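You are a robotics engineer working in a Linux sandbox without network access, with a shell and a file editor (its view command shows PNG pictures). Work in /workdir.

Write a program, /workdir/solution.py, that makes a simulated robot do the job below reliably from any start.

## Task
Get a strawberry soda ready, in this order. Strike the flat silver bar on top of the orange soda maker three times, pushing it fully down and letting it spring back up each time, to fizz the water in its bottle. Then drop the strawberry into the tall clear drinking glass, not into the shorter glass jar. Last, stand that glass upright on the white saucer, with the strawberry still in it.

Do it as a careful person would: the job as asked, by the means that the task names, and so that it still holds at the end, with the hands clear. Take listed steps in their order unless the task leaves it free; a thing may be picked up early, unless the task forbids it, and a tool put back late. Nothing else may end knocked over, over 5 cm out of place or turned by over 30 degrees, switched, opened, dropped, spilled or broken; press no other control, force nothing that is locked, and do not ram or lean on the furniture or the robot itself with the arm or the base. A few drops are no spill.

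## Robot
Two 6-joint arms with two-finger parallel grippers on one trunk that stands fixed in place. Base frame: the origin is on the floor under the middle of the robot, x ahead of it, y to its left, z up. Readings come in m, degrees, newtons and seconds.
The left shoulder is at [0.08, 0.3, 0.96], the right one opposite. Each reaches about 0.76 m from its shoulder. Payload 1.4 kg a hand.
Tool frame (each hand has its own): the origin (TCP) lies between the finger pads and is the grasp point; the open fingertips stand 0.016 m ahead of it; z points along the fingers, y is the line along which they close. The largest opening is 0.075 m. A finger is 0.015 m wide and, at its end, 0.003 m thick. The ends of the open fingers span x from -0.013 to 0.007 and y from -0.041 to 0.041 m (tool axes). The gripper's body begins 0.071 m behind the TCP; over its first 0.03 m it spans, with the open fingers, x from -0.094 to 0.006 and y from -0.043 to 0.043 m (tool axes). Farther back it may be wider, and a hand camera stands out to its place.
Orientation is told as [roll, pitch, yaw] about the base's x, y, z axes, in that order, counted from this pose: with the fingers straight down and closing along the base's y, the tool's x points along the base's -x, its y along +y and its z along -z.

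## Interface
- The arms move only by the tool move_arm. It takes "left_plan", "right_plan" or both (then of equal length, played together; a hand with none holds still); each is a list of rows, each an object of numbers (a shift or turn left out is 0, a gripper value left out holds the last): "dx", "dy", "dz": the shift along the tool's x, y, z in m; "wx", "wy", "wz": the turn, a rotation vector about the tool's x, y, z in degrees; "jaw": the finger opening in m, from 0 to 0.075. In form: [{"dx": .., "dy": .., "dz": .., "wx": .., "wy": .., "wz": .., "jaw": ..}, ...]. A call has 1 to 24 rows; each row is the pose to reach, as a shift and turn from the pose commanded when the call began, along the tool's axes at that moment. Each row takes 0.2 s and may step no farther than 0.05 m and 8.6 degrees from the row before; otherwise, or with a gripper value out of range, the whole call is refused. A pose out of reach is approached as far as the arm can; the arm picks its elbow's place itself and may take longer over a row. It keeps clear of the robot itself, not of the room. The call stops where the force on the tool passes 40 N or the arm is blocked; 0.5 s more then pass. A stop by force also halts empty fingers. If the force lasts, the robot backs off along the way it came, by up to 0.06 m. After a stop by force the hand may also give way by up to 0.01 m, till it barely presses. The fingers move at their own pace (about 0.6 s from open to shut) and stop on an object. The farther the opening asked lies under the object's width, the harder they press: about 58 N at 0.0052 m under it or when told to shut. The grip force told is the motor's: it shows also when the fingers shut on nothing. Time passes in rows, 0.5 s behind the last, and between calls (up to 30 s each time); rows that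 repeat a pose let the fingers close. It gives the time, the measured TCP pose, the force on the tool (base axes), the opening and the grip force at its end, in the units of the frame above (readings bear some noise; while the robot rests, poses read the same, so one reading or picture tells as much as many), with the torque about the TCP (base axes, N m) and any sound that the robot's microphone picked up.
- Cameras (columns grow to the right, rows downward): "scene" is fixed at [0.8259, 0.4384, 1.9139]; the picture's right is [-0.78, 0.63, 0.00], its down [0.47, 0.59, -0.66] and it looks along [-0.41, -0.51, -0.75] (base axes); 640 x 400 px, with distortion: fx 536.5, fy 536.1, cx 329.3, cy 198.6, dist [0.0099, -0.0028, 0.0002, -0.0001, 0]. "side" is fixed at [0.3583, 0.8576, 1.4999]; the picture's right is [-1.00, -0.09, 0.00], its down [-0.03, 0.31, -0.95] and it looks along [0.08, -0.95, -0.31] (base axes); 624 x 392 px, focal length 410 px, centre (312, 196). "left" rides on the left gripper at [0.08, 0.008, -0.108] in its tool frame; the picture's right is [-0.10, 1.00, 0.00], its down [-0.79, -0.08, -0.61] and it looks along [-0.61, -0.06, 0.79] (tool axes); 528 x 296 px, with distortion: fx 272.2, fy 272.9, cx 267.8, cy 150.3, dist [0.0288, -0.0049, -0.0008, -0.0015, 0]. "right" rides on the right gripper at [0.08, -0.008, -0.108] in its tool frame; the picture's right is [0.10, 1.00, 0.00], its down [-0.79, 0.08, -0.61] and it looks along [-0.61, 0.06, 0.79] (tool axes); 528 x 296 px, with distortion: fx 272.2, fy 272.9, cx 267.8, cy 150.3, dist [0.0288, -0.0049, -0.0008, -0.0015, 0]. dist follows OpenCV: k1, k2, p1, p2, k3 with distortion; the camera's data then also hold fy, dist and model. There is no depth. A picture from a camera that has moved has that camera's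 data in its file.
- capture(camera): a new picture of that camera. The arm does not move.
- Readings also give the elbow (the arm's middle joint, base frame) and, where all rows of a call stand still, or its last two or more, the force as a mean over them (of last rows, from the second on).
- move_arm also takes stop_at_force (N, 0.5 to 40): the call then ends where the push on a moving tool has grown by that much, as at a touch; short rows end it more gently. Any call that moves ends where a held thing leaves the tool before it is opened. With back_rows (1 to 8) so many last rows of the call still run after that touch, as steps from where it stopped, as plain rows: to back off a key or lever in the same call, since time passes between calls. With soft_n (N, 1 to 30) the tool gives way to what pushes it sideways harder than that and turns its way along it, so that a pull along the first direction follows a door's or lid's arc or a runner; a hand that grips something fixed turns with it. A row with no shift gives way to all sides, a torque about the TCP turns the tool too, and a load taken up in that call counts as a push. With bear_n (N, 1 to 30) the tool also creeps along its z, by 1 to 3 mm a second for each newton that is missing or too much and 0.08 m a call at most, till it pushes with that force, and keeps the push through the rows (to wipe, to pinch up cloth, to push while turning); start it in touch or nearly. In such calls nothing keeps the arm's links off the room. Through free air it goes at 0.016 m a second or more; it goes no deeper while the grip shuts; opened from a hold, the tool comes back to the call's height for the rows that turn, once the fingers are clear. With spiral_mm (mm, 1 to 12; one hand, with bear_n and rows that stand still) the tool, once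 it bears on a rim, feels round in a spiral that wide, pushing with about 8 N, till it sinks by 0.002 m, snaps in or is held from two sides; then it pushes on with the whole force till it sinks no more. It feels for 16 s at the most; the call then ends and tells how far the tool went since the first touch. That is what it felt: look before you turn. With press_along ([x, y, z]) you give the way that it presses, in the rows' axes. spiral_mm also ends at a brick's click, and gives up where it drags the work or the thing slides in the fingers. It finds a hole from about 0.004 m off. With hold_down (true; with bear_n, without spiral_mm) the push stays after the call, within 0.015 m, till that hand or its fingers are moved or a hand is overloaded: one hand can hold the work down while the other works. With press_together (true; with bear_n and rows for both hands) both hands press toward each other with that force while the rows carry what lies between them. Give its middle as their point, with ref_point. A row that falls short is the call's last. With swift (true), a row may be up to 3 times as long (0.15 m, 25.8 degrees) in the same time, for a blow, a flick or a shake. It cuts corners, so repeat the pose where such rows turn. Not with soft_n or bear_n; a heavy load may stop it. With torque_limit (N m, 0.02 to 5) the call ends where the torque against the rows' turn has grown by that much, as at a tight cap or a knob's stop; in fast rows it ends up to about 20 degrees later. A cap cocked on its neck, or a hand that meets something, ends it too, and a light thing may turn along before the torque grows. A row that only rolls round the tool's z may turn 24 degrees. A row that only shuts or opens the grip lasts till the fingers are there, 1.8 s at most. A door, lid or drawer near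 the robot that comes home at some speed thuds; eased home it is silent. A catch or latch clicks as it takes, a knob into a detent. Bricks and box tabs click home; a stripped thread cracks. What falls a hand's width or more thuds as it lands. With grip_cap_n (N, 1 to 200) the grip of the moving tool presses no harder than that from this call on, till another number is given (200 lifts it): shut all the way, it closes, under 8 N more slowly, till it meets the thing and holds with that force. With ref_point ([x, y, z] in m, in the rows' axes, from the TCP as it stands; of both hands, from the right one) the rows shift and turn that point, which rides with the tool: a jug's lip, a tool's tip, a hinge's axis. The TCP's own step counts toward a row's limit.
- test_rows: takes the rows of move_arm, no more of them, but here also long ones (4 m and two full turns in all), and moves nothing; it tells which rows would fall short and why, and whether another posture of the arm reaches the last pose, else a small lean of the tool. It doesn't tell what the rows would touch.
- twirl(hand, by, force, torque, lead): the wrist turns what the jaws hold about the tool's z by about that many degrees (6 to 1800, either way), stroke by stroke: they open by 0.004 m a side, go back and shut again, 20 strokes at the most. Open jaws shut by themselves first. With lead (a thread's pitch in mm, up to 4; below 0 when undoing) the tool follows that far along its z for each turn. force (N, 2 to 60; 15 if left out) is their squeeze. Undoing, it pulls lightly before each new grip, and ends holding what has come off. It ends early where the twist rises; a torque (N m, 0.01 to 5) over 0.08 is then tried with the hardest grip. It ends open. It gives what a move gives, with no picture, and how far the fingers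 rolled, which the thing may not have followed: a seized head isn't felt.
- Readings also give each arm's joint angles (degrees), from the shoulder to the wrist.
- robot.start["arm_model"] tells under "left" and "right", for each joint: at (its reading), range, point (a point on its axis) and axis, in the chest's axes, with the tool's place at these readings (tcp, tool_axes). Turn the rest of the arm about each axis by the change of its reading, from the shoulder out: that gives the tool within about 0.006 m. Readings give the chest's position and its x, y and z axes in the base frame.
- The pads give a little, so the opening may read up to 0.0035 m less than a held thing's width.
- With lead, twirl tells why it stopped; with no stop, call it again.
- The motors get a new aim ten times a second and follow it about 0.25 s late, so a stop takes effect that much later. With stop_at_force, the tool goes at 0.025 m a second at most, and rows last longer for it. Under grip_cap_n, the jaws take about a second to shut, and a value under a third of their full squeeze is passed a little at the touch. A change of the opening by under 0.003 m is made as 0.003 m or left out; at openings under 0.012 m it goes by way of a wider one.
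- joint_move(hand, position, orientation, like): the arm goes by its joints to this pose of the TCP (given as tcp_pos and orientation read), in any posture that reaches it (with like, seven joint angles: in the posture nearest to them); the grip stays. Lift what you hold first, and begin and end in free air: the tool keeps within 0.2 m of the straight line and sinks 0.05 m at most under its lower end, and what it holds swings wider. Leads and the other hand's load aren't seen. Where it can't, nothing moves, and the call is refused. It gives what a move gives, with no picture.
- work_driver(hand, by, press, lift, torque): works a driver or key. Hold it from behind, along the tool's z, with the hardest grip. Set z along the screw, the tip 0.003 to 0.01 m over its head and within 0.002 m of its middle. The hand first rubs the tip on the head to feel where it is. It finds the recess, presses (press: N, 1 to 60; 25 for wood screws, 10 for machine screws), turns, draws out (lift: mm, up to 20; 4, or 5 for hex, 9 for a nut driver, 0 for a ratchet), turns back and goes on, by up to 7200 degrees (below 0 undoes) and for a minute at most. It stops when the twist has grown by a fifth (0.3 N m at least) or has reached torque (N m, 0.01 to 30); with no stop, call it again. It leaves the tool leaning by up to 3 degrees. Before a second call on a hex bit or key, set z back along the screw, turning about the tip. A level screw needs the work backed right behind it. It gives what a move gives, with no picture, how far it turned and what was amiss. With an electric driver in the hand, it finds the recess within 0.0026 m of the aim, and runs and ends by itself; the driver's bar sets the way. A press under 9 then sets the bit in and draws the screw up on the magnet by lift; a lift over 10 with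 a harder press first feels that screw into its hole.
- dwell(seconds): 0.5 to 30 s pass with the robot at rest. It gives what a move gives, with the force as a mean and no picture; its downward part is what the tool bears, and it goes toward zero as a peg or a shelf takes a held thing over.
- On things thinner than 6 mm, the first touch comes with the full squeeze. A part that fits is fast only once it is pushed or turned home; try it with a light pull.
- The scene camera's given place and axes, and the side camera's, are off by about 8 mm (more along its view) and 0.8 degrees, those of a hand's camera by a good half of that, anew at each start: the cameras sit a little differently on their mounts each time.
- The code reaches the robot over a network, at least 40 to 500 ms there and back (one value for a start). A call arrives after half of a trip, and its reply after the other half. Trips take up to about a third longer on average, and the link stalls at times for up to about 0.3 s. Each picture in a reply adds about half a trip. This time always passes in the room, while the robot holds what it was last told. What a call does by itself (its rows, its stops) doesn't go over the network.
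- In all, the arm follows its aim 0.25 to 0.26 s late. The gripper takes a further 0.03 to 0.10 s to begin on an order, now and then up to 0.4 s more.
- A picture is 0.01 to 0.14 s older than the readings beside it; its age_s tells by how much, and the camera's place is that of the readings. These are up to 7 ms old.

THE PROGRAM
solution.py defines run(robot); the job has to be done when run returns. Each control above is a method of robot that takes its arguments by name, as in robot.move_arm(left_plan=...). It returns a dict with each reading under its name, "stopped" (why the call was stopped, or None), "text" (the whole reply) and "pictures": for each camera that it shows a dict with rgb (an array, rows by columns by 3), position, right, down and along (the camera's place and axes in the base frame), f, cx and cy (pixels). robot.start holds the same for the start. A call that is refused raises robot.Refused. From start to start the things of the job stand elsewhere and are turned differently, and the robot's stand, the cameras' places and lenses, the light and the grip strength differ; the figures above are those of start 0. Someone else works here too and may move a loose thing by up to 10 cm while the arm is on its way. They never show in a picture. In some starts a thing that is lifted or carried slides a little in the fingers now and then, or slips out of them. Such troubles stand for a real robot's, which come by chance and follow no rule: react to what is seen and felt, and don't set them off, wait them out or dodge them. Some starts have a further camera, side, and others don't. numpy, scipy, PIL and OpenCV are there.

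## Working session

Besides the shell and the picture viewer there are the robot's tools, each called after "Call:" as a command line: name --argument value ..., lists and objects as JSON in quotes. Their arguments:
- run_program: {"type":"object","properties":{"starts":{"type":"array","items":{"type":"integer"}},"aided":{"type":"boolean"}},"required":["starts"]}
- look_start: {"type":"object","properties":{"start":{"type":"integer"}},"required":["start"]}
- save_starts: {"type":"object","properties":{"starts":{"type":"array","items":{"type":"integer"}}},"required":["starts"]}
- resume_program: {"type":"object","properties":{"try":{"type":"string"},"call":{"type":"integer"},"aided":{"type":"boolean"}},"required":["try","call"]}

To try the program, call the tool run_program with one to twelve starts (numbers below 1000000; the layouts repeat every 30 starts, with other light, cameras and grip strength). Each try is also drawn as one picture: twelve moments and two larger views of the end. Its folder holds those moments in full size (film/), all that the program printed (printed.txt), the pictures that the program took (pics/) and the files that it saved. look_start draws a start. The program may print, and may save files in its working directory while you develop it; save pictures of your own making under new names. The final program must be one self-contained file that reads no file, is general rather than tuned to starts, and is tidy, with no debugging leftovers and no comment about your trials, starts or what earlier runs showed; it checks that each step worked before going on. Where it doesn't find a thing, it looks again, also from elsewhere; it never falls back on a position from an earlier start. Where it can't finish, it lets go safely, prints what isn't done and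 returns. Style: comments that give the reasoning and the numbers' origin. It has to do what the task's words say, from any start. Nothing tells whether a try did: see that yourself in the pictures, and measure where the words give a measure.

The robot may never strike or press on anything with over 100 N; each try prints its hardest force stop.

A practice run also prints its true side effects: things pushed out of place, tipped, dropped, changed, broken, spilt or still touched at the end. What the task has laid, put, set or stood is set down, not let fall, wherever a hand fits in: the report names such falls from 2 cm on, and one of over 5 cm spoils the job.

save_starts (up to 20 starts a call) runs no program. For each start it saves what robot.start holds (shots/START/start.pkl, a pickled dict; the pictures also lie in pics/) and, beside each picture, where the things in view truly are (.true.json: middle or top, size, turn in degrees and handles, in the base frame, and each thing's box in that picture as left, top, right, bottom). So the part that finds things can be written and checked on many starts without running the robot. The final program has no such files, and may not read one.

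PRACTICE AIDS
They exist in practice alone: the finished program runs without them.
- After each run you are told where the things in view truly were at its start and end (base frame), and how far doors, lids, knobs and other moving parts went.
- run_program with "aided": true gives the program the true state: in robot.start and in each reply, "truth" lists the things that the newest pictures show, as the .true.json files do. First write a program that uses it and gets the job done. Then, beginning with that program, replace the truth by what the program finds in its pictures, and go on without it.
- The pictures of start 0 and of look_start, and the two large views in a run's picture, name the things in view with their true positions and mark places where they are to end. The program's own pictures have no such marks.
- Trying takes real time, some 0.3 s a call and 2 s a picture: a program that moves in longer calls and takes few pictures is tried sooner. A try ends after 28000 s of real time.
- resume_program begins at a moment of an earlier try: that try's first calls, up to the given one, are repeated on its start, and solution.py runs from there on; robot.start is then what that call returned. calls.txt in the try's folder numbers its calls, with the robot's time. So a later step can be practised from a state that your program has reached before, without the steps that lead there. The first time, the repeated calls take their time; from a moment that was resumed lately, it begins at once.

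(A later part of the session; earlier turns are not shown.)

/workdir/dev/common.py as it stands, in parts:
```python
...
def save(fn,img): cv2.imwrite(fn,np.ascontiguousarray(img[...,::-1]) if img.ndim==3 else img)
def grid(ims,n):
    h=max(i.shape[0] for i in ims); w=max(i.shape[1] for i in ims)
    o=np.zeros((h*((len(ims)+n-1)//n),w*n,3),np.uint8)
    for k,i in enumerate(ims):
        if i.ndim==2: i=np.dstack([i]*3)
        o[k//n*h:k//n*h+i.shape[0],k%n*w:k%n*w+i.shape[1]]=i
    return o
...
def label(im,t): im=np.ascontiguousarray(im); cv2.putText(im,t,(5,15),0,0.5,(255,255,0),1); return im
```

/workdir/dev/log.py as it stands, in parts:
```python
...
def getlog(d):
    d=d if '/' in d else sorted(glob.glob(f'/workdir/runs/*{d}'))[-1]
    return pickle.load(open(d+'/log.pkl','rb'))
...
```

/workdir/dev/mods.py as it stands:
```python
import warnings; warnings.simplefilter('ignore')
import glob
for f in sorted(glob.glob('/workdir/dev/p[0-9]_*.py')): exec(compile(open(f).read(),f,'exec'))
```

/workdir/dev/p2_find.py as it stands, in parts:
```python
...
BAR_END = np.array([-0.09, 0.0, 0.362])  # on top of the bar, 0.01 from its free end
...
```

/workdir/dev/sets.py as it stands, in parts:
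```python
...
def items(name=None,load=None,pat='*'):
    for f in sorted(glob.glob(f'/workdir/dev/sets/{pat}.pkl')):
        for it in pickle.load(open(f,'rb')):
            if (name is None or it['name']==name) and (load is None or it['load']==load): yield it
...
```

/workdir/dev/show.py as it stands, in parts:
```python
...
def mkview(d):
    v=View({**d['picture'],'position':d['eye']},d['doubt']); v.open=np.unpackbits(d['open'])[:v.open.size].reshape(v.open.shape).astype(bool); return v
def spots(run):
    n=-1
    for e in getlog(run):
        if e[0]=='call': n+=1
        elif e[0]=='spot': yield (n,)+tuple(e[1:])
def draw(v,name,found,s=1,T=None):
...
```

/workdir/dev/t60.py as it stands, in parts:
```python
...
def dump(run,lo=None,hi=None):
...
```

```bash
cd /workdir/dev; sed -n 236,282p p2_find.py; cat log.py; cat show.py; cat devtail.py
```

```text
    """Points that span an upright round part, from its rings' (radius, height)."""
    angles = spread_over(0, 2 * np.pi, 20)
    return np.vstack([np.c_[x + radius * np.cos(angles), radius * np.sin(angles), np.full(20, height)]
                      for radius, height in rings])


# The soda maker (x runs from its middle to its back), fitted to its outline in pictures. Each part
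# has 1 if it is orange, and hides those before it: plate, column, bottle, head, bar.
MAKER_PARTS = [(block((-0.12, -0.065, 0.0), (0.12, 0.065, 0.02), 0.008), 1),
               (pillar(0.066, (0.048, 0.02), (0.048, 0.329)), 1),
               (pillar(-0.05, (0.04, 0.025), (0.04, 0.135), (0.019, 0.27)), 0),
               (block((-0.087, -0.037, 0.27), (0.05, 0.037, 0.329), 0.015), 1),
               (block((-0.1, -0.018, 0.352), (0.065, 0.018, 0.362)), 0)]
BAR_END = np.array([-0.09, 0.0, 0.362])  # on top of the bar, 0.01 from its free end


def find_makers(view, near, reach):
    """Draw the soda maker over the picture, and move it till it covers the orange."""
    orange = cv2.dilate(view.layers["orange"], np.ones((3, 3), np.uint8))  # its edges shine white
    gain = ((np.round(2 * orange) - 1) * view.open).astype(np.float32)
    size = np.count_nonzero(gain > 0)
    if size < 300:
        return []

    def tally(poses):
        """For each pose: the pixels in view that it covers, and of these the orange less the rest."""
        axes = axes_of(poses).transpose(0, 2, 1)
        corners = [np.round(16 * view.project(poses[:, None, :3] + points @ axes)).astype(np.int32)
                   for points, _ in MAKER_PARTS]
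        for k in range(len(poses)):
            drawn = np.zeros(gain.shape, np.uint8)
            for pixels, (_, colour) in zip(corners, MAKER_PARTS):
                cv2.fillConvexPoly(drawn, cv2.convexHull(pixels[k]), colour, cv2.LINE_8, 4)
            drawn &= view.open
            area = cv2.countNonZero(drawn)
            yield area, cv2.mean(gain, drawn)[0] * area

    def score(poses, _=None):
        # Its bottle faces the robot, give or take 0.3 rad.
        covered = np.array([value for _, value in tally(poses)]) / size
        return covered - 0.003 * (oddness(view, poses) + (poses[:, 5] / 0.3) ** 2)

    poses = np.pad(scatter(view, near, reach, 1500), ((0, 0), (0, 1)))
    spread = [0.02, 0.02, 0.012, 0.5 * view.doubt, 0.5 * view.doubt, 0.15]
    pose = refine(score, [poses[np.argmax(score(poses))]], spread, [None] * 4)
    area, value = next(tally(pose))
    return [Sighting(pose[0, :3], axes_of(pose)[0], 0.8 * value / max(area, 1000))]
import pickle,sys,numpy as np,glob
def getlog(d):
    d=d if '/' in d else sorted(glob.glob(f'/workdir/runs/*{d}'))[-1]
    return pickle.load(open(d+'/log.pkl','rb'))
if __name__=='__main__':
    L=getlog(sys.argv[1]); full=len(sys.argv)>2; n=-1; lo,hi=(map(int,sys.argv[2:4]) if len(sys.argv)>3 else (0,9999))
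    for e in L:
        if e[0]=='call':
            n+=1; r=e[3]
            if e[1]=='move_arm' and lo<=n<=hi:
                side='left' if 'left_plan' in e[2] else 'right'
                ex=[l for l in r['text'].split('\n') if not l.startswith(('left_','right_','chest','time_s')) and 'joints allow' not in l and l.strip() and not l.startswith(('stops so far','stopped in'))]
                if full or ex or r['stopped']: print(f'  #{n} t{r["time_s"]}',side[0],len(e[2][side+'_plan']),r[side+'_tcp_pos'],r[side+'_orientation'],'gap',r[side+'_finger_gap'],r[side+'_grasp_force'],r['stopped'] or '',[x[:150] for x in ex] or '')
        elif e[0]=='note' and lo<=n<=hi and e[1]!='survey': print(f'#{n}',e[1][:230])
import sys
from mods import *
from common import *
from log import getlog
def mkview(d):
    v=View({**d['picture'],'position':d['eye']},d['doubt']); v.open=np.unpackbits(d['open'])[:v.open.size].reshape(v.open.shape).astype(bool); return v
def spots(run):
    n=-1
    for e in getlog(run):
        if e[0]=='call': n+=1
        elif e[0]=='spot': yield (n,)+tuple(e[1:])
def draw(v,name,found,s=1,T=None):
    im=cv2.resize(v.rgb,None,fx=s,fy=s,interpolation=cv2.INTER_CUBIC) if s!=1 else v.rgb.copy()
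    for k,f in enumerate(found[:1]):
        f=Sighting(**f) if isinstance(f,dict) else f
        def rg(r,h): a=np.linspace(0,2*np.pi,40); return v.project(f.place+np.c_[r*np.cos(a),r*np.sin(a),np.full(40,h)]@f.axes.T)
        c=(0,255,0)
        if name=='glass': poly(im,rg(.033,.11),c,s); poly(im,rg(.027,.008),c,s)
        elif name=='saucer': poly(im,rg(.07,.023),c,s)
        elif name=='strawberry': poly(im,rg(.0135,.008),c,s)
        elif name=='soda maker':
            for pts,_ in MAKER_PARTS:
                h=cv2.convexHull(v.project(f.place+pts@f.axes.T).astype(np.float32))[:,0]; poly(im,np.vstack([h,h[:1]]),c,s)
    return im
if __name__=='__main__':
    run=sys.argv[1]; want=list(map(int,sys.argv[2:]))
    ims=[]
    for n,name,d,found,T in spots(run):
        if want and n not in want: continue
        v=mkview(d); ims.append(label(draw(v,name,found),f'{n} {name} '+(f"{found[0]['score']:.2f} {found[0]['share']:.2f}" if found else '-')))
    save('/workdir/dev/o.png',grid(ims,3 if len(ims)>4 else 2))


# ---- development harness ----
import pickle, traceback, time
_LOG = []; _T = {}
def _fmt(x):
    if isinstance(x, (float, np.floating)): return f'{x:.4f}'
    if isinstance(x, np.ndarray): return str(x.round(4).tolist())
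    if isinstance(x, dict): return '{' + ', '.join(f'{k}: {_fmt(v)}' for k, v in x.items()) + '}'
    if isinstance(x, (list, tuple)): return '[' + ', '.join(map(_fmt, x)) + ']'
    return str(x)
_NAMES = {'glass': 'water glass', 'saucer': 'saucer', 'strawberry': 'strawberry', 'soda maker': 'soda maker lever'}
def note(*a, view=None, found=None):
    extra = ''
    if view is not None:
        _LOG.append(('spot', a[0], dict(eye=view.eye, picture=view.picture, open=np.packbits(view.open), doubt=view.doubt), [vars(f) for f in found], dict(_T)))
        if _NAMES.get(a[0]) in _T: extra = ' true ' + str(_T[_NAMES[a[0]]]['centre'])
    _LOG.append(('note', ' '.join(map(_fmt, a)) + extra))
def lever(): return _T.get('soda maker lever', {}).get('now')
RESCUE = False
def rescue(view, name, near, reach, found):
    if not RESCUE or name not in (GLASS, SAUCER) or _NAMES[name] not in _T: return found
    c = np.array(_T[_NAMES[name]]['centre']) - [0, 0, 0.055 if name == GLASS else 0.012]
    good = bool(found) and found[0].score >= ENOUGH[name] * max(found[0].share, 0.5)
    if good and apart(found[0].place, c) < 0.04: return found
    if apart(c, near) > 0.04:
        if good: note('RESCUE false', name)
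        return []
    note('RESCUE', name); found = FINDERS[name](view, c, 0.02)
    for f in found: f.score = 1
    return found
class _Robot:
    def __init__(s, r): s.r = r; s.start = r.start; s.Refused = r.Refused; s.n = 0; _LOG.append(('call', 'start', {}, r.start)); s.truth(r.start)
    def truth(s, reply): _T.update({t['name']: t for t in reply.get('truth', [])})
    def __getattr__(s, name):
        def call(**kw):
            reply = getattr(s.r, name)(**kw); s.n += 1; s.truth(reply); _LOG.append(('call', name, kw, reply))
            return reply
        return call
_run = run
def run(robot):
    t0 = time.process_time()
    try: _run(_Robot(robot))
    except Exception: print(traceback.format_exc())
    finally:
        print('cpu', round(time.process_time() - t0)); pickle.dump(_LOG, open('log.pkl', 'wb'))
```

```bash
cd /workdir/dev; cat p1_vis.py; sed -n 1,75p p2_find.py; ls ../runs | sed 's/_start.*//' | uniq -c | awk '{printf "%s:%s ", $2, $1}'
```

```text
# ---------------------------------------------------------------------------------------------
# Pictures
# ---------------------------------------------------------------------------------------------

class View:
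    """One picture with its camera. Fitting needs only the steps across edges in a few layers."""

    def __init__(self, picture, doubt=0.015):
        self.eye = np.array(picture["position"], float)
        # A camera that is turned wrong sees the counter lean, but still from its own true height.
        self.lean, self.doubt = np.zeros(2), doubt  # rad
        self.height, self.height_doubt = self.eye[2] - COUNTER, 0.012
        self.axes = np.array([picture["right"], picture["down"], picture["along"]], float)
        self.focal = np.array([picture["f"], picture.get("fy", picture["f"])], float)
        self.centre = np.array([picture["cx"], picture["cy"]], float)
        self.rgb = picture['rgb']; self.picture = picture  #DEV
        self.dist = np.array(picture.get("dist", np.zeros(5)), float)
        # Logarithms make steps independent of the lighting; the 8 tames the grain in shadows.
        red, green, blue = np.moveaxis(np.log(picture["rgb"].astype(np.float32) + 8), 2, 0)
        # The kitchen is mostly grey, so the median of a colour is the camera's cast.
        warm, yellow = (layer - np.median(layer) for layer in (red - green, green - blue))
        # (warm, yellow) is (1.2, 0.1) on the berry, (0.7, 0.5) on the soda maker and (0.4, 0.6)
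        # on wood. In "tint" the marble's brown veins cancel, while glass and china add 0.02 a wall;
        # it is left out on and beside strong colours, which would drown that. Glass dims grey but
        # only dulls orange, so warmth counts as "light", and either shows as a step down.
        loud = cv2.dilate((cv2.blur(warm, (3, 3)) > 0.3).astype(np.uint8), np.ones((5, 5), np.uint8)) > 0
        self.layers = {"light": (red + green + blue) / 3 + np.maximum(warm - 0.15, 0),
                       "tint": np.where(loud, np.nan, green - 0.65 * red - 0.35 * blue),
                       "plain": np.clip((0.3 - np.abs(warm + yellow)) / 0.15, 0, 1),
                       "red": warm - 1.5 * np.maximum(yellow, 0),
                       "orange": np.clip(np.minimum(warm - 0.7 * yellow, yellow - 0.1) / 0.2, 0, 1)}
        self.open = np.ones(red.shape, bool)  # False where the fingers hide the room
        self.blurred = {}

    def trust(self, sighting):
        """Take the counter to lie as it did under a thing that was seen from much the same pose."""
        up = sighting.axes[:, 2]
        self.lean, self.doubt = up[:2] / up[2], 0.015
        self.height, self.height_doubt = (self.eye - sighting.place) @ up, 0.004
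        return self

    def project(self, points):
        seen = (points - self.eye) @ self.axes.T
        depth = np.maximum(seen[..., 2], 0.005)
        x, y = np.clip(seen[..., 0] / depth, -2, 2), np.clip(seen[..., 1] / depth, -2, 2)
        k1, k2, p1, p2, k3 = self.dist
        r2 = x * x + y * y
        radial = 1 + r2 * (k1 + r2 * (k2 + r2 * k3))
        return np.stack([x * radial + 2 * p1 * x * y + p2 * (r2 + 2 * x * x),
                         y * radial + 2 * p2 * x * y + p1 * (r2 + 2 * y * y)], -1) * self.focal + self.centre

    def rays(self, pixels):
        ideal = (np.asarray(pixels, float) - self.centre) / self.focal
        ideal = cv2.undistortPoints(ideal.reshape(-1, 1, 2), np.eye(3), self.dist)[:, 0]
        return unit(np.c_[ideal, np.ones(len(ideal))] @ self.axes)

    def pixels_per_metre(self, points):
        return self.focal[0] / np.maximum((points - self.eye) @ self.axes[2], 0.03)

    def hide(self, points):
        """Leave out what a convex body with these corners covers, and 3 px around it."""
        covered = np.zeros(self.open.shape, np.uint8)
        cv2.fillConvexPoly(covered, cv2.convexHull(np.round(self.project(points)).astype(np.int32)), 1)
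        self.open &= cv2.dilate(covered, np.ones((7, 7), np.uint8)) == 0
        self.blurred = {}

    def sample(self, layer, blur, pixels):
        """Blurred values at rows of pixels; NaN where hidden or outside the picture."""
        if (layer, blur) not in self.blurred:
            known = self.open & np.isfinite(self.layers[layer])
            image = (cv2.GaussianBlur(np.where(known, self.layers[layer], 0), (0, 0), blur)
                     / (cv2.GaussianBlur(known.astype(np.float32), (0, 0), blur) + 1e-6))
            self.blurred[layer, blur] = np.where(known, image, np.nan).astype(np.float32)
        return cv2.remap(self.blurred[layer, blur], pixels.astype(np.float32), None,
                         cv2.INTER_LINEAR, borderValue=np.nan)

    def edge(self, points, inward):
        """Pixels and inward normals of curves (a row each), given the way inward in the room."""
        pixels = self.project(points)
        normals = unit(np.gradient(pixels, axis=1))[..., ::-1] * [1, -1]
        normals *= np.sign((normals * (self.project(points + 1e-3 * inward) - pixels)).sum(-1, keepdims=True))
        return pixels, normals

    def step(self, layer, edge, width):
        """Inside minus outside, taken `width` px to either side of an edge."""
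        pixels, normals = edge
        return (self.sample(layer, 0.6 * width, pixels + width * normals)
                - self.sample(layer, 0.6 * width, pixels - width * normals))

    def groove(self, layer, edge, width):
        """By how much a line is darker than the darker of its two sides, `width` px off."""
        pixels, normals = edge
        inside, line, outside = (self.sample(layer, 0.3 * width, pixels + side * width * normals) for side in (1, 0, -1))
        return np.minimum(inside, outside) - line


def refine(score, starts, spread, widths, count=200):
    """Climb score(tries, width) from each start by the cross-entropy method, from blurred to sharp."""
    noise = np.random.default_rng(0)
    means = np.array(starts, float)[:, None]
    covers = np.diag(np.square(spread))[None]
    for width in np.repeat(widths, 4):
        tries = means + noise.standard_normal((count, len(spread))) @ np.linalg.cholesky(covers).swapaxes(1, 2)
        scores = score(tries.reshape(-1, len(spread)), width).reshape(-1, count, 1)
        steps = np.take_along_axis(tries, np.argsort(-scores, 1)[:, :count // 8], 1) - means
        covers = 0.3 * covers + 0.7 * steps.swapaxes(1, 2) @ steps / steps.shape[1]
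        means = means + steps.mean(1, keepdims=True)
    return means[:, 0]


# ---------------------------------------------------------------------------------------------
# Finding things. A pose is (x, y, z of the foot, lean toward x, lean toward y[, turn]).
# ---------------------------------------------------------------------------------------------

@dataclass
class Sighting:
    place: np.ndarray   # the point under the thing's middle, on what it stands on
    axes: np.ndarray    # columns: the thing's own x, y and up
    score: float        # how well the picture bears it out: 0 not at all, about 0.8 at best
    share: float = 1.0  # the part of its outline that is in view

    def point(self, own):
        return self.place + self.axes @ own


def axes_of(poses):
    up = unit(np.c_[poses[:, 3:5], np.ones(len(poses))])
    turn = poses[:, 5] if poses.shape[1] > 5 else np.zeros(len(poses))
    side = unit(np.cross(up, np.c_[np.cos(turn), np.sin(turn), np.zeros(len(poses))]))
    return np.stack([np.cross(side, up), side, up], -1)


def height_error(view, poses):
    return ((view.eye - poses[:, :3]) * axes_of(poses)[:, :, 2]).sum(1) - view.height


def oddness(view, poses):
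    """Squared standard scores of poses, for things that stand upright on the counter."""
    return ((height_error(view, poses) / view.height_doubt) ** 2
            + ((poses[:, 3:5] - view.lean) ** 2).sum(1) / view.doubt ** 2)


def scatter(view, near, reach, count):
    """Likely poses of something upright, strewn over a disc of the counter."""
    noise = np.random.default_rng(0)
    angle, distance = noise.uniform(0, 2 * np.pi, count), reach * np.sqrt(noise.uniform(0, 1, count))
    poses = np.c_[near[0] + distance * np.cos(angle), near[1] + distance * np.sin(angle), np.zeros(count),
                  noise.normal(view.lean, 0.6 * view.doubt, (count, 2))]
    poses[:, 2] = height_error(view, poses) + noise.normal(0, view.height_doubt / 2, count)
    return poses


class Lathe:
    """Points of a round thing, by radius, angle from the side facing the camera, and height."""

    def __init__(self, view, poses):
        self.foot, self.up = poses[:, None, :3], axes_of(poses)[:, None, :, 2]
        to_eye = view.eye - self.foot
        self.eye_height = (to_eye * self.up).sum(-1, keepdims=True)
        to_eye = to_eye - self.eye_height * self.up
        self.eye_distance = np.linalg.norm(to_eye, axis=-1, keepdims=True)
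        self.near = unit(to_eye)
        self.side = np.cross(self.up, self.near)

    def at(self, radius, angle, height):
        return self.foot + radius * (np.cos(angle) * self.near + np.sin(angle) * self.side) + height * self.up


def like(step, expected):
    """About 1 for a step of the expected size; 0 for none, and for one far too big to be it."""
    ratio = step / expected
    return ratio / (1 + (ratio / 2) ** 4)


def glass_evidence(view, poses, width, height=GLASS_HEIGHT):
    """Rows of signs for a glass at each pose, about 1 each if it is there, and NaN where hidden."""
    def radius(level):
        # Of its hollow. The wall around that is 0.004 thick.
        return 0.026 + 0.006 * (level - GLASS_FLOOR) / (height - GLASS_FLOOR)

    glass = Lathe(view, poses)
    graze = np.arccos(np.clip(radius(glass.eye_height) / glass.eye_distance, -0.99, 0.99))
    levels = spread_over(GLASS_FLOOR, height, 12)
003:1 004:1 005:1 006:1 007:6 008:1 009:1 010:4 011:8 012:10 013:1 014:8 015:1 016:1 017:1 018:1 019:1 020:8 021:6 022:2 023:1 024:1 025:1 026:1 027:1 028:6 029:5 030:6 031:2 032:4 033:8 034:1 035:1 036:1 037:1 038:1 039:1 040:1 041:1 042:1 043:1 044:1 045:1 046:1 047:1 048:1 049:1 050:1 051:8 052:1 053:1 054:1 055:8 056:1 057:1 058:1 059:1 060:8 061:1 062:10 063:1 064:1 065:1 066:1 067:1 068:1 069:1 070:1 071:1 072:1 073:1 074:1 075:1 076:1 077:1 078:10 079:1 080:1 081:1 082:1 083:1 084:1 085:1 086:1 087:1 088:1 089:1 090:1 091:1 092:1 093:1 094:1 095:12 
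```

```bash
cd /workdir/dev; cat > t90.py <<'E'
# bar estimate (last look before the first blow) against where the hand was after the first blow
import sys,glob,os,numpy as np,pickle
from log import getlog
from scipy.spatial.transform import Rotation as Ro
FD=np.diag([-1.,1,-1]); BE=np.array([-0.09,0,0.362])
def pose(r,s): return np.array(r[s+'_tcp_pos']),Ro.from_euler('xyz',r[s+'_orientation'],degrees=True).as_matrix()@FD
def tilt(a): return np.degrees(np.arccos(-a[2,2]))
rows=[]
for d in sorted(sum([glob.glob(f'/workdir/runs/{p}_start*') for p in sys.argv[1:]],[])):
    if not os.path.exists(d+'/log.pkl'): continue
    try: L=getlog(d)
    except Exception: continue
    last=None; prev=None; spots=[]
    for e in L:
        if e[0]=='spot' and e[1]=='soda maker' and e[3]: spots.append((e,prev))
        if e[0]=='call':
            if e[1]=='move_arm' and e[2].get('swift') and spots:
                s='left' if 'left_plan' in e[2] else 'right'; r=e[3]
                lev=[t for t in r.get('truth',[]) if 'lever' in t['name']]
                if not lev: break
                sp,pr=spots[-1]; f=sp[3][0]; bar=f['place']+f['axes']@BE
                p,a=pose(r,s); true=np.array(lev[0]['handles'][0])
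                # the underside 0.018 behind the TCP
                under=p+a@[0.006,0,-0.018]
                top=under[2]+np.radians(lev[0]['now'])*0.15
                mk=[t for t in sp[4].values() if t['name']=='soda maker'][0]
                lean=np.degrees(f['axes'][:2,2])
                print(d.split('/')[-1],s[0],f"x{mk['centre'][0]:.2f} yaw{mk['yaw']:.0f} L{lev[0]['now']} top-est {1000*(top-bar[2]):5.0f} top-true {1000*(top-1.252):4.0f} est-true {1000*(bar[2]-1.252):4.0f} dx {1000*(bar[0]-true[0]):4.0f} dy {1000*(bar[1]-true[1]):4.0f} lean {lean.round(1)} sc {f['score']:.2f} tiltlook {tilt(pose(pr,s)[1]):.0f} prevs",[(np.degrees(x[0][3][0]['axes'][0,2]).round(1)) for x in spots[:-1]])
                rows.append((d,top-bar[2],bar[2]-1.252,top-1.252,lean[0]))
                break
            prev=e[3] if 'left_tcp_pos' in e[3] else prev
pickle.dump(rows,open('t90.pkl','wb'))
a=np.array([r[1:] for r in rows]); print(len(a),a.mean(0),a.std(0)); print(np.corrcoef(a.T).round(2))
E
python3 t90.py 028 029 030 031 032 033 051 055 060 078 095
```

```text
033_start49 l x0.73 yaw-90 L7.3 top-est     1 top-true    6 est-true    6 dx    6 dy   -2 lean [-1.4 -0.9] sc 0.70 tiltlook 75 prevs [np.float64(-0.6), np.float64(-1.0)]
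033_start50 r x0.68 yaw-90 L7.3 top-est    -1 top-true   17 est-true   17 dx   -3 dy   -2 lean [-1.5 -2.7] sc 0.72 tiltlook 70 prevs [np.float64(-1.4), np.float64(0.4)]
033_start51 l x0.78 yaw-90 L1.6 top-est     5 top-true   22 est-true   17 dx    8 dy   -2 lean [-2.3 -1.3] sc 0.78 tiltlook 80 prevs [np.float64(-1.7), np.float64(-2.4)]
033_start52 l x0.73 yaw-90 L7.3 top-est    -2 top-true   24 est-true   26 dx   19 dy  -11 lean [-1.2  1.9] sc 0.67 tiltlook 80 prevs [np.float64(-2.5), np.float64(-2.1)]
033_start53 l x0.73 yaw-90 L7.3 top-est     3 top-true   10 est-true    6 dx    6 dy   -4 lean [-0.4  0.2] sc 0.72 tiltlook 75 prevs [np.float64(-0.2), np.float64(0.4)]
033_start54 l x0.73 yaw-90 L2.1 top-est     8 top-true  -13 est-true  -21 dx    6 dy   -0 lean [ 2.6 -2. ] sc 0.76 tiltlook 64 prevs [np.float64(2.9), np.float64(3.2)]
033_start55 l x0.78 yaw-90 L1.8 top-est    11 top-true  -13 est-true  -24 dx   11 dy    0 lean [ 2.  -1.8] sc 0.70 tiltlook 70 prevs [np.float64(4.3), np.float64(4.7)]
033_start56 l x0.73 yaw-90 L1.4 top-est     1 top-true  -24 est-true  -25 dx   17 dy    6 lean [ 2.2 -5.5] sc 0.68 tiltlook 70 prevs [np.float64(2.0), np.float64(3.1), np.float64(2.9)]
051_start57 r x0.73 yaw-90 L7.3 top-est    -1 top-true   15 est-true   16 dx   -4 dy    2 lean [-2.3 -1.2] sc 0.75 tiltlook 75 prevs [np.float64(-1.3), np.float64(-0.9), np.float64(-1.2)]
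051_start58 r x0.73 yaw-90 L7.3 top-est     3 top-true   12 est-true    9 dx    2 dy    1 lean [-2.4  0.9] sc 0.77 tiltlook 76 prevs [np.float64(-1.0), np.float64(-0.2)]
051_start59 l x0.78 yaw-90 L7.3 top-est     1 top-true    8 est-true    6 dx   -1 dy    1 lean [-0.9 -0.8] sc 0.77 tiltlook 75 prevs [np.float64(-0.7), np.float64(-0.2), np.float64(-0.6)]
051_start60 r x0.73 yaw-90 L2.2 top-est    14 top-true   12 est-true   -2 dx    6 dy    1 lean [-0.   0.7] sc 0.75 tiltlook 70 prevs [np.float64(1.5), np.float64(1.9)]
051_start61 l x0.78 yaw-90 L1.7 top-est     6 top-true   27 est-true   21 dx    3 dy   -2 lean [-2.9  1.3] sc 0.79 tiltlook 81 prevs [np.float64(-2.6), np.float64(-3.2)]
051_start62 r x0.73 yaw-90 L1.9 top-est     7 top-true    5 est-true   -2 dx    4 dy   -1 lean [-0.4  0.4] sc 0.75 tiltlook 70 prevs [np.float64(0.7), np.float64(0.4)]
051_start66 l x0.78 yaw-90 L2.1 top-est     9 top-true  -18 est-true  -26 dx   11 dy    0 lean [ 2.6 -0.9] sc 0.74 tiltlook 69 prevs [np.float64(4.1), np.float64(5.1)]
051_start72 l x0.78 yaw-90 L1.6 top-est     6 top-true   11 est-true    4 dx    0 dy    1 lean [-0.5  2.1] sc 0.74 tiltlook 75 prevs [np.float64(0.5), np.float64(0.4), np.float64(0.4)]
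055_start33 l x0.78 yaw-90 L1.6 top-est     9 top-true   24 est-true   14 dx   10 dy   -2 lean [-1.5  1.3] sc 0.75 tiltlook 80 prevs [np.float64(-1.0), np.float64(-1.7)]
055_start36 l x0.78 yaw-90 L1.2 top-est     9 top-true  -19 est-true  -28 dx   12 dy    4 lean [3.8 0.5] sc 0.72 tiltlook 65 prevs [np.float64(4.6), np.float64(6.1), np.float64(5.8)]
055_start38 l x0.78 yaw-90 L1.1 top-est    12 top-true   17 est-true    4 dx    7 dy   -4 lean [-1.6 -3.7] sc 0.77 tiltlook 75 prevs [np.float64(-0.2), np.float64(-0.2)]
055_start40 l x0.73 yaw-90 L7.3 top-est     2 top-true    9 est-true    7 dx    2 dy    2 lean [-1.2  1.9] sc 0.74 tiltlook 70 prevs [np.float64(-0.3), np.float64(0.1)]
055_start41 l x0.73 yaw-90 L1.6 top-est     5 top-true    8 est-true    3 dx    7 dy   -2 lean [-0.   0.8] sc 0.68 tiltlook 75 prevs [np.float64(0.6), np.float64(0.6)]
055_start43 r x0.68 yaw-90 L7.3 top-est     2 top-true    5 est-true    3 dx    3 dy   -4 lean [ 0.4 -1.2] sc 0.72 tiltlook 70 prevs [np.float64(0.8), np.float64(1.0)]
055_start66 l x0.78 yaw-90 L1.5 top-est     9 top-true  -18 est-true  -27 dx   11 dy    3 lean [ 2.1 -0.8] sc 0.74 tiltlook 69 prevs [np.float64(4.1), np.float64(5.1)]
055_start72 l x0.78 yaw-90 L1.8 top-est     7 top-true   12 est-true    5 dx    1 dy    1 lean [-0.4  2. ] sc 0.75 tiltlook 75 prevs [np.float64(0.5), np.float64(0.3)]
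060_start38 l x0.78 yaw-90 L1.4 top-est    13 top-true   18 est-true    5 dx    9 dy   -4 lean [-1.5 -3.1] sc 0.77 tiltlook 76 prevs [np.float64(-0.2), np.float64(-0.1)]
060_start63 l x0.78 yaw-90 L7.3 top-est     4 top-true   15 est-true   11 dx    1 dy    0 lean [-1.4  0.2] sc 0.76 tiltlook 75 prevs [np.float64(-1.0), np.float64(-1.9)]
060_start64 l x0.78 yaw-90 L1.8 top-est    11 top-true    9 est-true   -1 dx    7 dy   -1 lean [-0.2 -2.5] sc 0.78 tiltlook 75 prevs [np.float64(0.7), np.float64(1.0)]
060_start65 r x0.73 yaw-90 L1.9 top-est    10 top-true   -5 est-true  -15 dx   10 dy   -2 lean [2.9 0.1] sc 0.73 tiltlook 70 prevs [np.float64(3.6), np.float64(3.7)]
060_start67 l x0.78 yaw-90 L2.0 top-est     9 top-true   13 est-true    4 dx    6 dy   -2 lean [-0.2 -0.4] sc 0.77 tiltlook 75 prevs [np.float64(0.6), np.float64(0.3), np.float64(0.7)]
060_start68 l x0.78 yaw-90 L7.3 top-est     2 top-true   10 est-true    8 dx    4 dy   -3 lean [-2.1 -2.8] sc 0.77 tiltlook 75 prevs [np.float64(-1.9), np.float64(-1.3)]
060_start69 l x0.73 yaw-90 L7.3 top-est    -1 top-true   10 est-true   11 dx   -3 dy   -0 lean [-2.  -0.3] sc 0.71 tiltlook 70 prevs [np.float64(-1.8), np.float64(-1.0), np.float64(-1.4)]
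060_start70 l x0.73 yaw-90 L7.3 top-est     1 top-true    8 est-true    7 dx   -1 dy    2 lean [-0.7  2.7] sc 0.76 tiltlook 70 prevs [np.float64(-0.1), np.float64(-0.1), np.float64(-0.4)]
078_start14 r x0.68 yaw-90 L1.7 top-est     7 top-true   -6 est-true  -12 dx    7 dy   -4 lean [0.8 2.6] sc 0.74 tiltlook 64 prevs [np.float64(1.8), np.float64(1.9)]
078_start16 r x0.73 yaw-90 L2.1 top-est     8 top-true   -6 est-true  -14 dx   10 dy   -3 lean [ 2.3 -0.4] sc 0.74 tiltlook 70 prevs [np.float64(3.2), np.float64(3.3)]
078_start18 l x0.78 yaw-90 L1.8 top-est     9 top-true  -12 est-true  -21 dx    7 dy    4 lean [3.4 0.4] sc 0.75 tiltlook 69 prevs [np.float64(4.1), np.float64(3.7)]
078_start25 l x0.78 yaw-90 L2.1 top-est    13 top-true  -11 est-true  -24 dx   15 dy    1 lean [ 2.8 -1. ] sc 0.75 tiltlook 69 prevs [np.float64(4.3), np.float64(4.9), np.float64(4.9)]
078_start26 l x0.73 yaw-90 L1.1 top-est     8 top-true  -18 est-true  -26 dx   27 dy   -1 lean [ 2.5 -5.2] sc 0.62 tiltlook 70 prevs [np.float64(3.7), np.float64(4.1), np.float64(3.8)]
078_start38 l x0.78 yaw-90 L7.3 top-est    10 top-true   14 est-true    4 dx    7 dy   -4 lean [-1.5 -3.3] sc 0.77 tiltlook 75 prevs [np.float64(-0.5), np.float64(0.0)]
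078_start52 l x0.73 yaw-90 L7.3 top-est     1 top-true   26 est-true   25 dx   16 dy   -9 lean [-0.8  1.8] sc 0.67 tiltlook 80 prevs [np.float64(-2.4), np.float64(-2.1)]
078_start66 l x0.78 yaw-90 L2.0 top-est     9 top-true  -18 est-true  -27 dx   13 dy    2 lean [ 2.3 -0.7] sc 0.74 tiltlook 69 prevs [np.float64(4.2), np.float64(4.9)]
078_start70 l x0.73 yaw-90 L7.3 top-est     2 top-true    9 est-true    7 dx    0 dy    3 lean [-0.6  3.2] sc 0.76 tiltlook 65 prevs [np.float64(-0.1), np.float64(-0.1), np.float64(-0.3)]
078_start72 l x0.78 yaw-90 L7.3 top-est     4 top-true    9 est-true    4 dx    2 dy    1 lean [-0.6  2.2] sc 0.74 tiltlook 75 prevs [np.float64(0.7), np.float64(0.5)]
095_start36 l x0.78 yaw-90 L1.6 top-est    34 top-true  -18 est-true  -52 dx   13 dy    2 lean [ 8.  -1.1] sc 0.74 tiltlook 63 prevs [np.float64(4.9), np.float64(6.1)]
095_start38 l x0.78 yaw-90 L1.5 top-est    15 top-true   19 est-true    5 dx    8 dy   -5 lean [-1.6 -3.7] sc 0.77 tiltlook 75 prevs [np.float64(-0.2), np.float64(-0.1)]
095_start41 l x0.73 yaw-90 L7.3 top-est     5 top-true    8 est-true    3 dx    9 dy   -2 lean [-0.3  0.4] sc 0.66 tiltlook 75 prevs [np.float64(0.2), np.float64(0.6)]
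095_start43 r x0.68 yaw-90 L7.3 top-est     2 top-true    4 est-true    3 dx    1 dy   -5 lean [ 0.5 -1.2] sc 0.73 tiltlook 70 prevs [np.float64(0.8), np.float64(1.4)]
095_start50 r x0.68 yaw-90 L7.3 top-est    -1 top-true   16 est-true   17 dx   -2 dy   -2 lean [-1.5 -3.1] sc 0.72 tiltlook 70 prevs [np.float64(-1.4), np.float64(0.2)]
095_start52 l x0.73 yaw-90 L7.3 top-est     1 top-true   27 est-true   26 dx   19 dy  -10 lean [-0.9  1.7] sc 0.66 tiltlook 80 prevs [np.float64(-2.3), np.float64(-2.2)]
095_start66 l x0.78 yaw-90 L1.1 top-est     9 top-true  -18 est-true  -27 dx   12 dy    2 lean [ 2.5 -1.2] sc 0.74 tiltlook 70 prevs [np.float64(4.3), np.float64(5.0)]
095_start70 l x0.73 yaw-90 L7.3 top-est     2 top-true    9 est-true    7 dx   -0 dy    3 lean [-0.6  2.8] sc 0.76 tiltlook 70 prevs [np.float64(0.2), np.float64(-0.2), np.float64(-0.4)]
095_start71 l x0.73 yaw-90 L1.4 top-est     6 top-true    9 est-true    2 dx    3 dy    3 lean [0.3 1.6] sc 0.70 tiltlook 75 prevs [np.float64(0.5), np.float64(1.2)]
095_start73 r x0.68 yaw-90 L7.3 top-est     4 top-true    5 est-true    2 dx    3 dy   -3 lean [ 0.3 -1.1] sc 0.76 tiltlook 70 prevs [np.float64(1.2), np.float64(1.6)]
095_start74 r x0.68 yaw-90 L7.3 top-est     6 top-true   -7 est-true  -13 dx    8 dy   -4 lean [1.4 2. ] sc 0.74 tiltlook 65 prevs [np.float64(2.4), np.float64(2.3)]
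095_start75 l x0.73 yaw-90 L7.3 top-est     5 top-true    5 est-true    0 dx    8 dy   -2 lean [1.7 1.7] sc 0.70 tiltlook 75 prevs [np.float64(2.3), np.float64(2.9)]
54 [ 0.00616157 -0.00129504  0.00486653  0.18318507] [0.00568484 0.01666063 0.01371705 2.01693   ]
[[ 1.   -0.64 -0.37  0.6 ]
 [-0.64  1.    0.95 -0.91]
 [-0.37  0.95  1.   -0.85]
 [ 0.6  -0.91 -0.85  1.  ]]
```

```bash
cd /workdir/dev; python3 show.py 095_start36 32 44 46
```

```text
(no output)
```

View /workdir/dev/o.png

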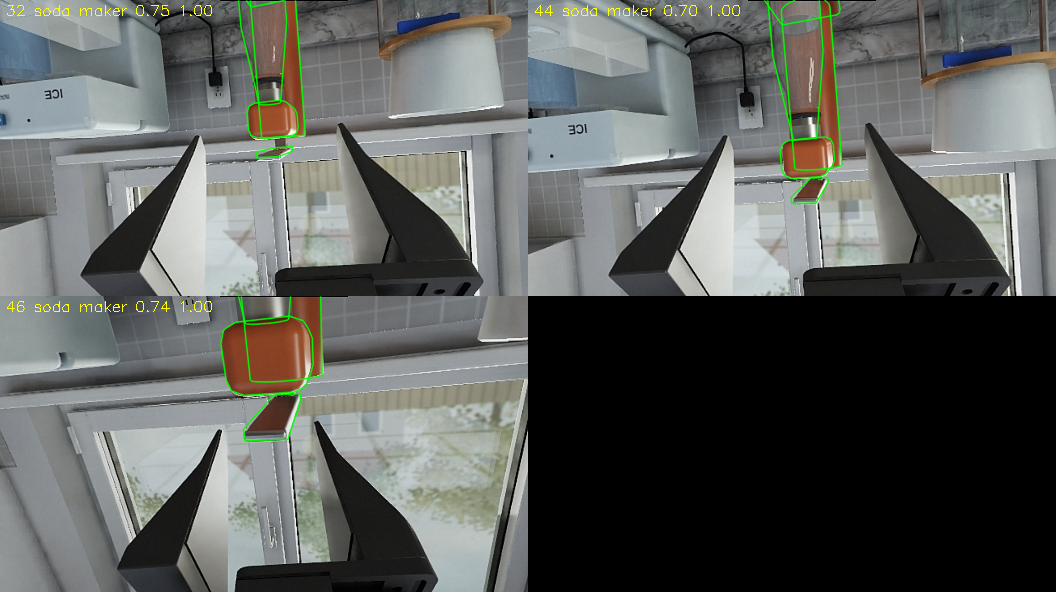

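```bash
cd /workdir/dev; cat > t91.py <<'E'
from show import *
ims=[]
for run in sys.argv[1:]:
    L=getlog(run); n=-1; prev=None; out=[]
    for e in L:
        if e[0]=='call':
            n+=1
            if e[1]=='move_arm':
                if e[2].get('swift'): break
                s='left' if 'left_plan' in e[2] else 'right'; prev=(e[3][s+'_tcp_pos'],e[3][s+'_orientation'],e[3][s+'_joint angles'],e[3][s+'_force'],e[3][s+'_wrist_torque'])
            if e[1]=='capture': age=list(e[3]['pictures'].values())[0].get('age_s')
        if e[0]=='spot' and e[1]=='soda maker': out.append((n,e,prev,age))
    for n,e,prev,age in out[-2:]:
        v=mkview(e[2]); f=e[3][0]
        print(run,n,prev,age,'eye',v.eye.round(4),'bar',(f['place']+f['axes']@BAR_END).round(4),np.degrees(f['axes'][:2,2]).round(1))
        ims.append(label(draw(v,e[1],e[3]),f'{run} {n}'))
save('o.png',grid(ims,2))
E
python3 t91.py 055_start36 095_start36 095_start66
```

```text
055_start36 48 ([0.4311, 0.2569, 1.1614], [0.1, -49.3, -5.8], [7.0, -3.7, 0.0, 77.0, 57.4, 91.0, 0.8], [0.1, 1.6, 0.4], [-0.04, 0.11, -0.07]) 0.052 eye [0.2931 0.2787 1.1654] bar [0.7096 0.2245 1.2095] [ 5.8 -0.3]
055_start36 50 ([0.6048, 0.2353, 1.2011], [-0.2, -65.3, -6.4], [6.8, 28.2, 0.0, 39.3, 47.1, 90.2, 0.2], [-4.4, -0.1, -1.4], [0.01, 0.01, 0.07]) 0.031 eye [0.4711 0.2587 1.1665] bar [0.7023 0.2236 1.2237] [3.8 0.5]
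095_start36 44 ([0.4453, 0.2575, 1.1533], [-0.1, -49.2, -5.4], [6.6, -1.7, 0.0, 77.2, 55.3, 90.9, 0.8], [-3.6, 0.8, -3.0], [0.0, 0.07, 0.0]) 0.024 eye [0.3069 0.2786 1.1576] bar [0.7126 0.2233 1.2116] [ 6.1 -0.2]
095_start36 46 ([0.6108, 0.2374, 1.1918], [-0.3, -63.4, -6.2], [6.5, 32.2, 0.0, 33.6, 50.8, 90.0, 0.1], [-0.1, 0.2, -0.4], [-0.01, 0.14, 0.06]) 0.047 eye [0.4764 0.2604 1.1633] bar [0.7032 0.222  1.2004] [ 8.  -1.1]
095_start66 44 ([0.4544, 0.2547, 1.1602], [0.0, -49.1, -5.4], [6.9, 1.4, 0.0, 72.1, 57.4, 91.1, 1.0], [-5.2, 1.5, -6.0], [-0.01, 0.04, -0.05]) 0.087 eye [0.3259 0.274  1.1691] bar [0.7105 0.221  1.2163] [ 5.  -0.9]
095_start66 46 ([0.6091, 0.235, 1.2025], [-0.8, -69.9, -5.9], [6.7, 22.9, 0.0, 51.6, 35.7, 90.0, 0.3], [3.0, -1.0, 3.6], [-0.03, 0.19, 0.08]) 0.081 eye [0.4864 0.2556 1.1645] bar [0.7018 0.2218 1.2251] [ 2.5 -1.2]
```

View /workdir/dev/o.png

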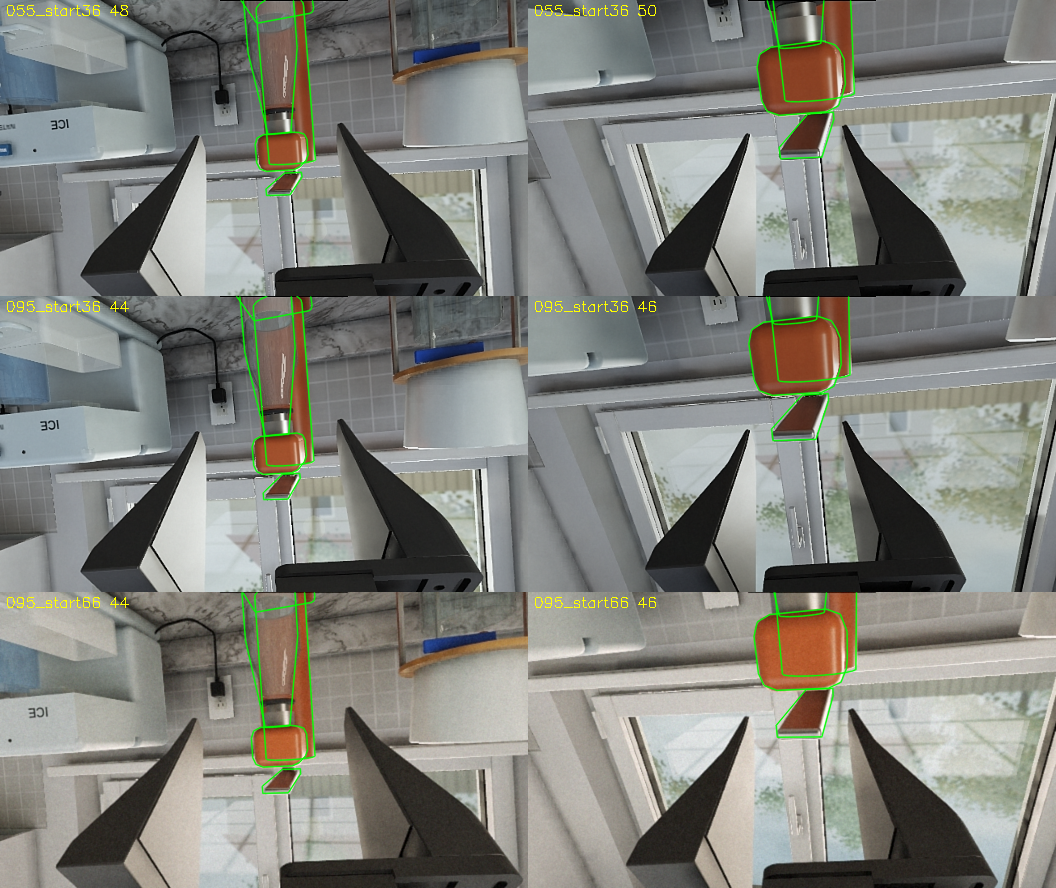

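```bash
cd /workdir/dev; python3 - <<'E'
from log import getlog
import numpy as np
np.set_printoptions(precision=4,suppress=True)
for run,ns in (('095_start36',(43,44,45,46,47)),('055_start36',(49,50))):
    calls=[e for e in getlog(run) if e[0]=='call']
    for n in ns:
        e=calls[n]; r=e[3]
        print(run,n,e[1],[{a:round(b,4) for a,b in x.items()} for x in e[2].get('left_plan',[])])
        print('    ',r['text'][:900].replace('\n',' | '))
        for p in r['pictures'].values():
            print('   ',{k:(np.array(v) if k in('position','along') else v) for k,v in p.items() if k in('position','along','age_s')}, np.degrees(np.arcsin(p['along'][2])))
E
```

```text
095_start36 43 move_arm [{'dx': -0.0295, 'dy': -0.0, 'dz': 0.0036, 'wx': -0.1475, 'wy': -4.9998, 'wz': -0.1923, 'jaw': 0.075}, {'dx': -0.059, 'dy': -0.0, 'dz': 0.0071, 'wx': -0.2951, 'wy': -9.9996, 'wz': -0.3846, 'jaw': 0.075}, {'dx': -0.0886, 'dy': -0.0, 'dz': 0.0107, 'wx': -0.4426, 'wy': -14.9994, 'wz': -0.5768, 'jaw': 0.075}, {'dx': -0.1181, 'dy': -0.0, 'dz': 0.0143, 'wx': -0.5902, 'wy': -19.9993, 'wz': -0.7691, 'jaw': 0.075}, {'dx': -0.1476, 'dy': -0.0, 'dz': 0.0179, 'wx': -0.7377, 'wy': -24.9991, 'wz': -0.9614, 'jaw': 0.075}]
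     time_s: 76.7 | left_tcp_pos: [0.4453, 0.2575, 1.1533] | left_orientation: [-0.1, -49.2, -5.4] | left_force: [-3.6, 0.8, -3.0] | left_wrist_torque: [0.0, 0.07, 0.0] | left_finger_gap: 0.0749 | left_grasp_force: 0.0 | left_joint angles: [6.6, -1.7, 0.0, 77.2, 55.3, 90.9, 0.8] | left_elbow: [0.072, 0.2989, 1.224] | right_tcp_pos: [0.2662, -0.4408, 1.1105] | right_orientation: [-0.2, -24.8, -34.8] | right_force: [1.2, 0.1, 1.3] | right_wrist_torque: [-0.03, -0.03, 0.0] | right_finger_gap: 0.0749 | right_grasp_force: 0.0 | right_joint angles: [-34.1, -10.7, 0.0, 84.1, 81.8, 90.5, 0.7] | right_elbow: [0.0359, -0.2839, 1.2191] | left joints allow a turn about the tool's z of: [120.0, -120.0] | chest position: [0.0001, -0.0001, 0.9599] | chest axes: [[1.0, 0.0, 0.0], [0.0, 1.0, 0.0], [0.0, 0.0, 1.0]]
095_start36 44 capture []
     taken
    {'position': array([0.3127, 0.2775, 1.1629]), 'along': array([ 0.9867, -0.153 , -0.0545]), 'age_s': 0.024} -3.1241678802960635
095_start36 45 move_arm [{'dx': -0.0337, 'dy': -0.0014, 'dz': 0.0185, 'wx': 0.273, 'wy': -2.9973, 'wz': 0.131, 'jaw': 0.05}, {'dx': -0.0645, 'dy': -0.0026, 'dz': 0.0381, 'wx': 0.534, 'wy': -5.9959, 'wz': 0.2758, 'jaw': 0.05}, {'dx': -0.0922, 'dy': -0.0039, 'dz': 0.0586, 'wx': 0.7825, 'wy': -8.9958, 'wz': 0.4342, 'jaw': 0.05}, {'dx': -0.1166, 'dy': -0.005, 'dz': 0.0797, 'wx': 1.0182, 'wy': -11.9969, 'wz': 0.6059, 'jaw': 0.05}, {'dx': -0.1374, 'dy': -0.0061, 'dz': 0.1009, 'wx': 1.241, 'wy': -14.9992, 'wz': 0.7906, 'jaw': 0.05}]
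     time_s: 78.8 | left_tcp_pos: [0.6108, 0.2374, 1.1918] | left_orientation: [-0.3, -63.4, -6.2] | left_force: [-0.1, 0.2, -0.4] | left_wrist_torque: [-0.01, 0.14, 0.06] | left_finger_gap: 0.0499 | left_grasp_force: 0.0 | left_joint angles: [6.5, 32.2, 0.0, 33.6, 50.8, 90.0, 0.1] | left_elbow: [0.2201, 0.2819, 1.1831] | right_tcp_pos: [0.2662, -0.4408, 1.1105] | right_orientation: [-0.2, -24.8, -34.8] | right_force: [0.5, -0.6, 0.6] | right_wrist_torque: [0.02, -0.02, 0.0] | right_finger_gap: 0.0749 | right_grasp_force: 0.0 | right_joint angles: [-34.1, -10.7, 0.0, 84.1, 81.8, 90.5, 0.7] | right_elbow: [0.0359, -0.2839, 1.2191] | left joints allow a turn about the tool's z of: [120.0, -120.0] | chest position: [0.0001, -0.0001, 0.9599] | chest axes: [[1.0, 0.0, 0.0], [0.0, 1.0, 0.0], [0.0, 0.0, 1.0]]
095_start36 46 capture []
     taken
    {'position': array([0.4807, 0.2594, 1.1699]), 'along': array([ 0.9661, -0.1669,  0.197 ]), 'age_s': 0.047} 11.361581767003653
095_start36 47 move_arm [{'dx': -0.0151, 'dy': -0.0006, 'dz': 0.0074, 'wx': -0.006, 'wy': -6.25, 'wz': 0.0269, 'jaw': 0.02}, {'dx': -0.0273, 'dy': -0.0012, 'dz': 0.0105, 'wx': -0.008, 'wy': -12.5001, 'wz': 0.036, 'jaw': 0.02}, {'dx': -0.0363, 'dy': -0.0018, 'dz': 0.0092, 'wx': -0.006, 'wy': -18.7501, 'wz': 0.0271, 'jaw': 0.02}, {'dx': -0.0422, 'dy': -0.0024, 'dz': 0.0034, 'wx': 0.0, 'wy': -25.0, 'wz': 0.0, 'jaw': 0.02}]
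     time_s: 80.7 | left_tcp_pos: [0.6381, 0.2317, 1.2194] | left_orientation: [-4.3, -88.0, -2.4] | left_force: [5.5, -0.6, 1.1] | left_wrist_torque: [0.0, 0.11, -0.05] | left_finger_gap: 0.0199 | left_grasp_force: 0.1 | left_joint angles: [6.7, 17.3, 0.0, 72.8, 1.9, 89.9, 0.1] | left_elbow: [0.1579, 0.2878, 1.2121] | right_tcp_pos: [0.2662, -0.4407, 1.1105] | right_orientation: [-0.2, -24.8, -34.8] | right_force: [1.0, 0.1, 0.1] | right_wrist_torque: [-0.02, -0.02, 0.0] | right_finger_gap: 0.0749 | right_grasp_force: 0.1 | right_joint angles: [-34.1, -10.7, 0.0, 84.1, 81.8, 90.5, 0.7] | right_elbow: [0.0359, -0.2839, 1.2191] | left joints allow a turn about the tool's z of: [110.0, -110.0] | chest position: [0.0001, -0.0001, 0.9599] | chest axes: [[1.0, 0.0, 0.0], [0.0, 1.0, 0.0], [0.0, 0.0, 1.0]]
055_start36 49 move_arm [{'dx': -0.0331, 'dy': -0.0007, 'dz': 0.021, 'wx': 0.2131, 'wy': -2.9967, 'wz': 0.0732, 'jaw': 0.05}, {'dx': -0.0634, 'dy': -0.0012, 'dz': 0.0434, 'wx': 0.4088, 'wy': -5.9952, 'wz': 0.1667, 'jaw': 0.05}, {'dx': -0.0909, 'dy': -0.0015, 'dz': 0.0668, 'wx': 0.5869, 'wy': -8.9952, 'wz': 0.2802, 'jaw': 0.05}, {'dx': -0.1153, 'dy': -0.0016, 'dz': 0.0908, 'wx': 0.7472, 'wy': -11.9968, 'wz': 0.4136, 'jaw': 0.05}, {'dx': -0.1364, 'dy': -0.0014, 'dz': 0.1151, 'wx': 0.8895, 'wy': -14.9996, 'wz': 0.5667, 'jaw': 0.05}]
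     time_s: 83.7 | left_tcp_pos: [0.6048, 0.2353, 1.2011] | left_orientation: [-0.2, -65.3, -6.4] | left_force: [-4.4, -0.1, -1.4] | left_wrist_torque: [0.01, 0.01, 0.07] | left_finger_gap: 0.0499 | left_grasp_force: 0.1 | left_joint angles: [6.8, 28.2, 0.0, 39.3, 47.1, 90.2, 0.2] | left_elbow: [0.2041, 0.2828, 1.1928] | right_tcp_pos: [0.2653, -0.4414, 1.11] | right_orientation: [-0.4, -24.9, -34.9] | right_force: [1.0, 0.0, 1.5] | right_wrist_torque: [-0.03, 0.02, 0.02] | right_finger_gap: 0.0749 | right_grasp_force: 0.0 | right_joint angles: [-34.2, -10.9, 0.0, 84.3, 81.6, 90.6, 0.6] | right_elbow: [0.0349, -0.283, 1.219] | left joints allow a turn about the tool's z of: [120.0, -120.0] | chest position: [0.0001, -0.0001, 0.9599] | chest axes: [[1.0, 0.0, 0.0], [0.0, 1.0, 0.0], [0.0, 0.0, 1.0]]
055_start36 50 capture []
     taken
    {'position': array([0.475 , 0.2577, 1.1734]), 'along': array([ 0.96  , -0.1689,  0.2233]), 'age_s': 0.031} 12.902932163083701
```

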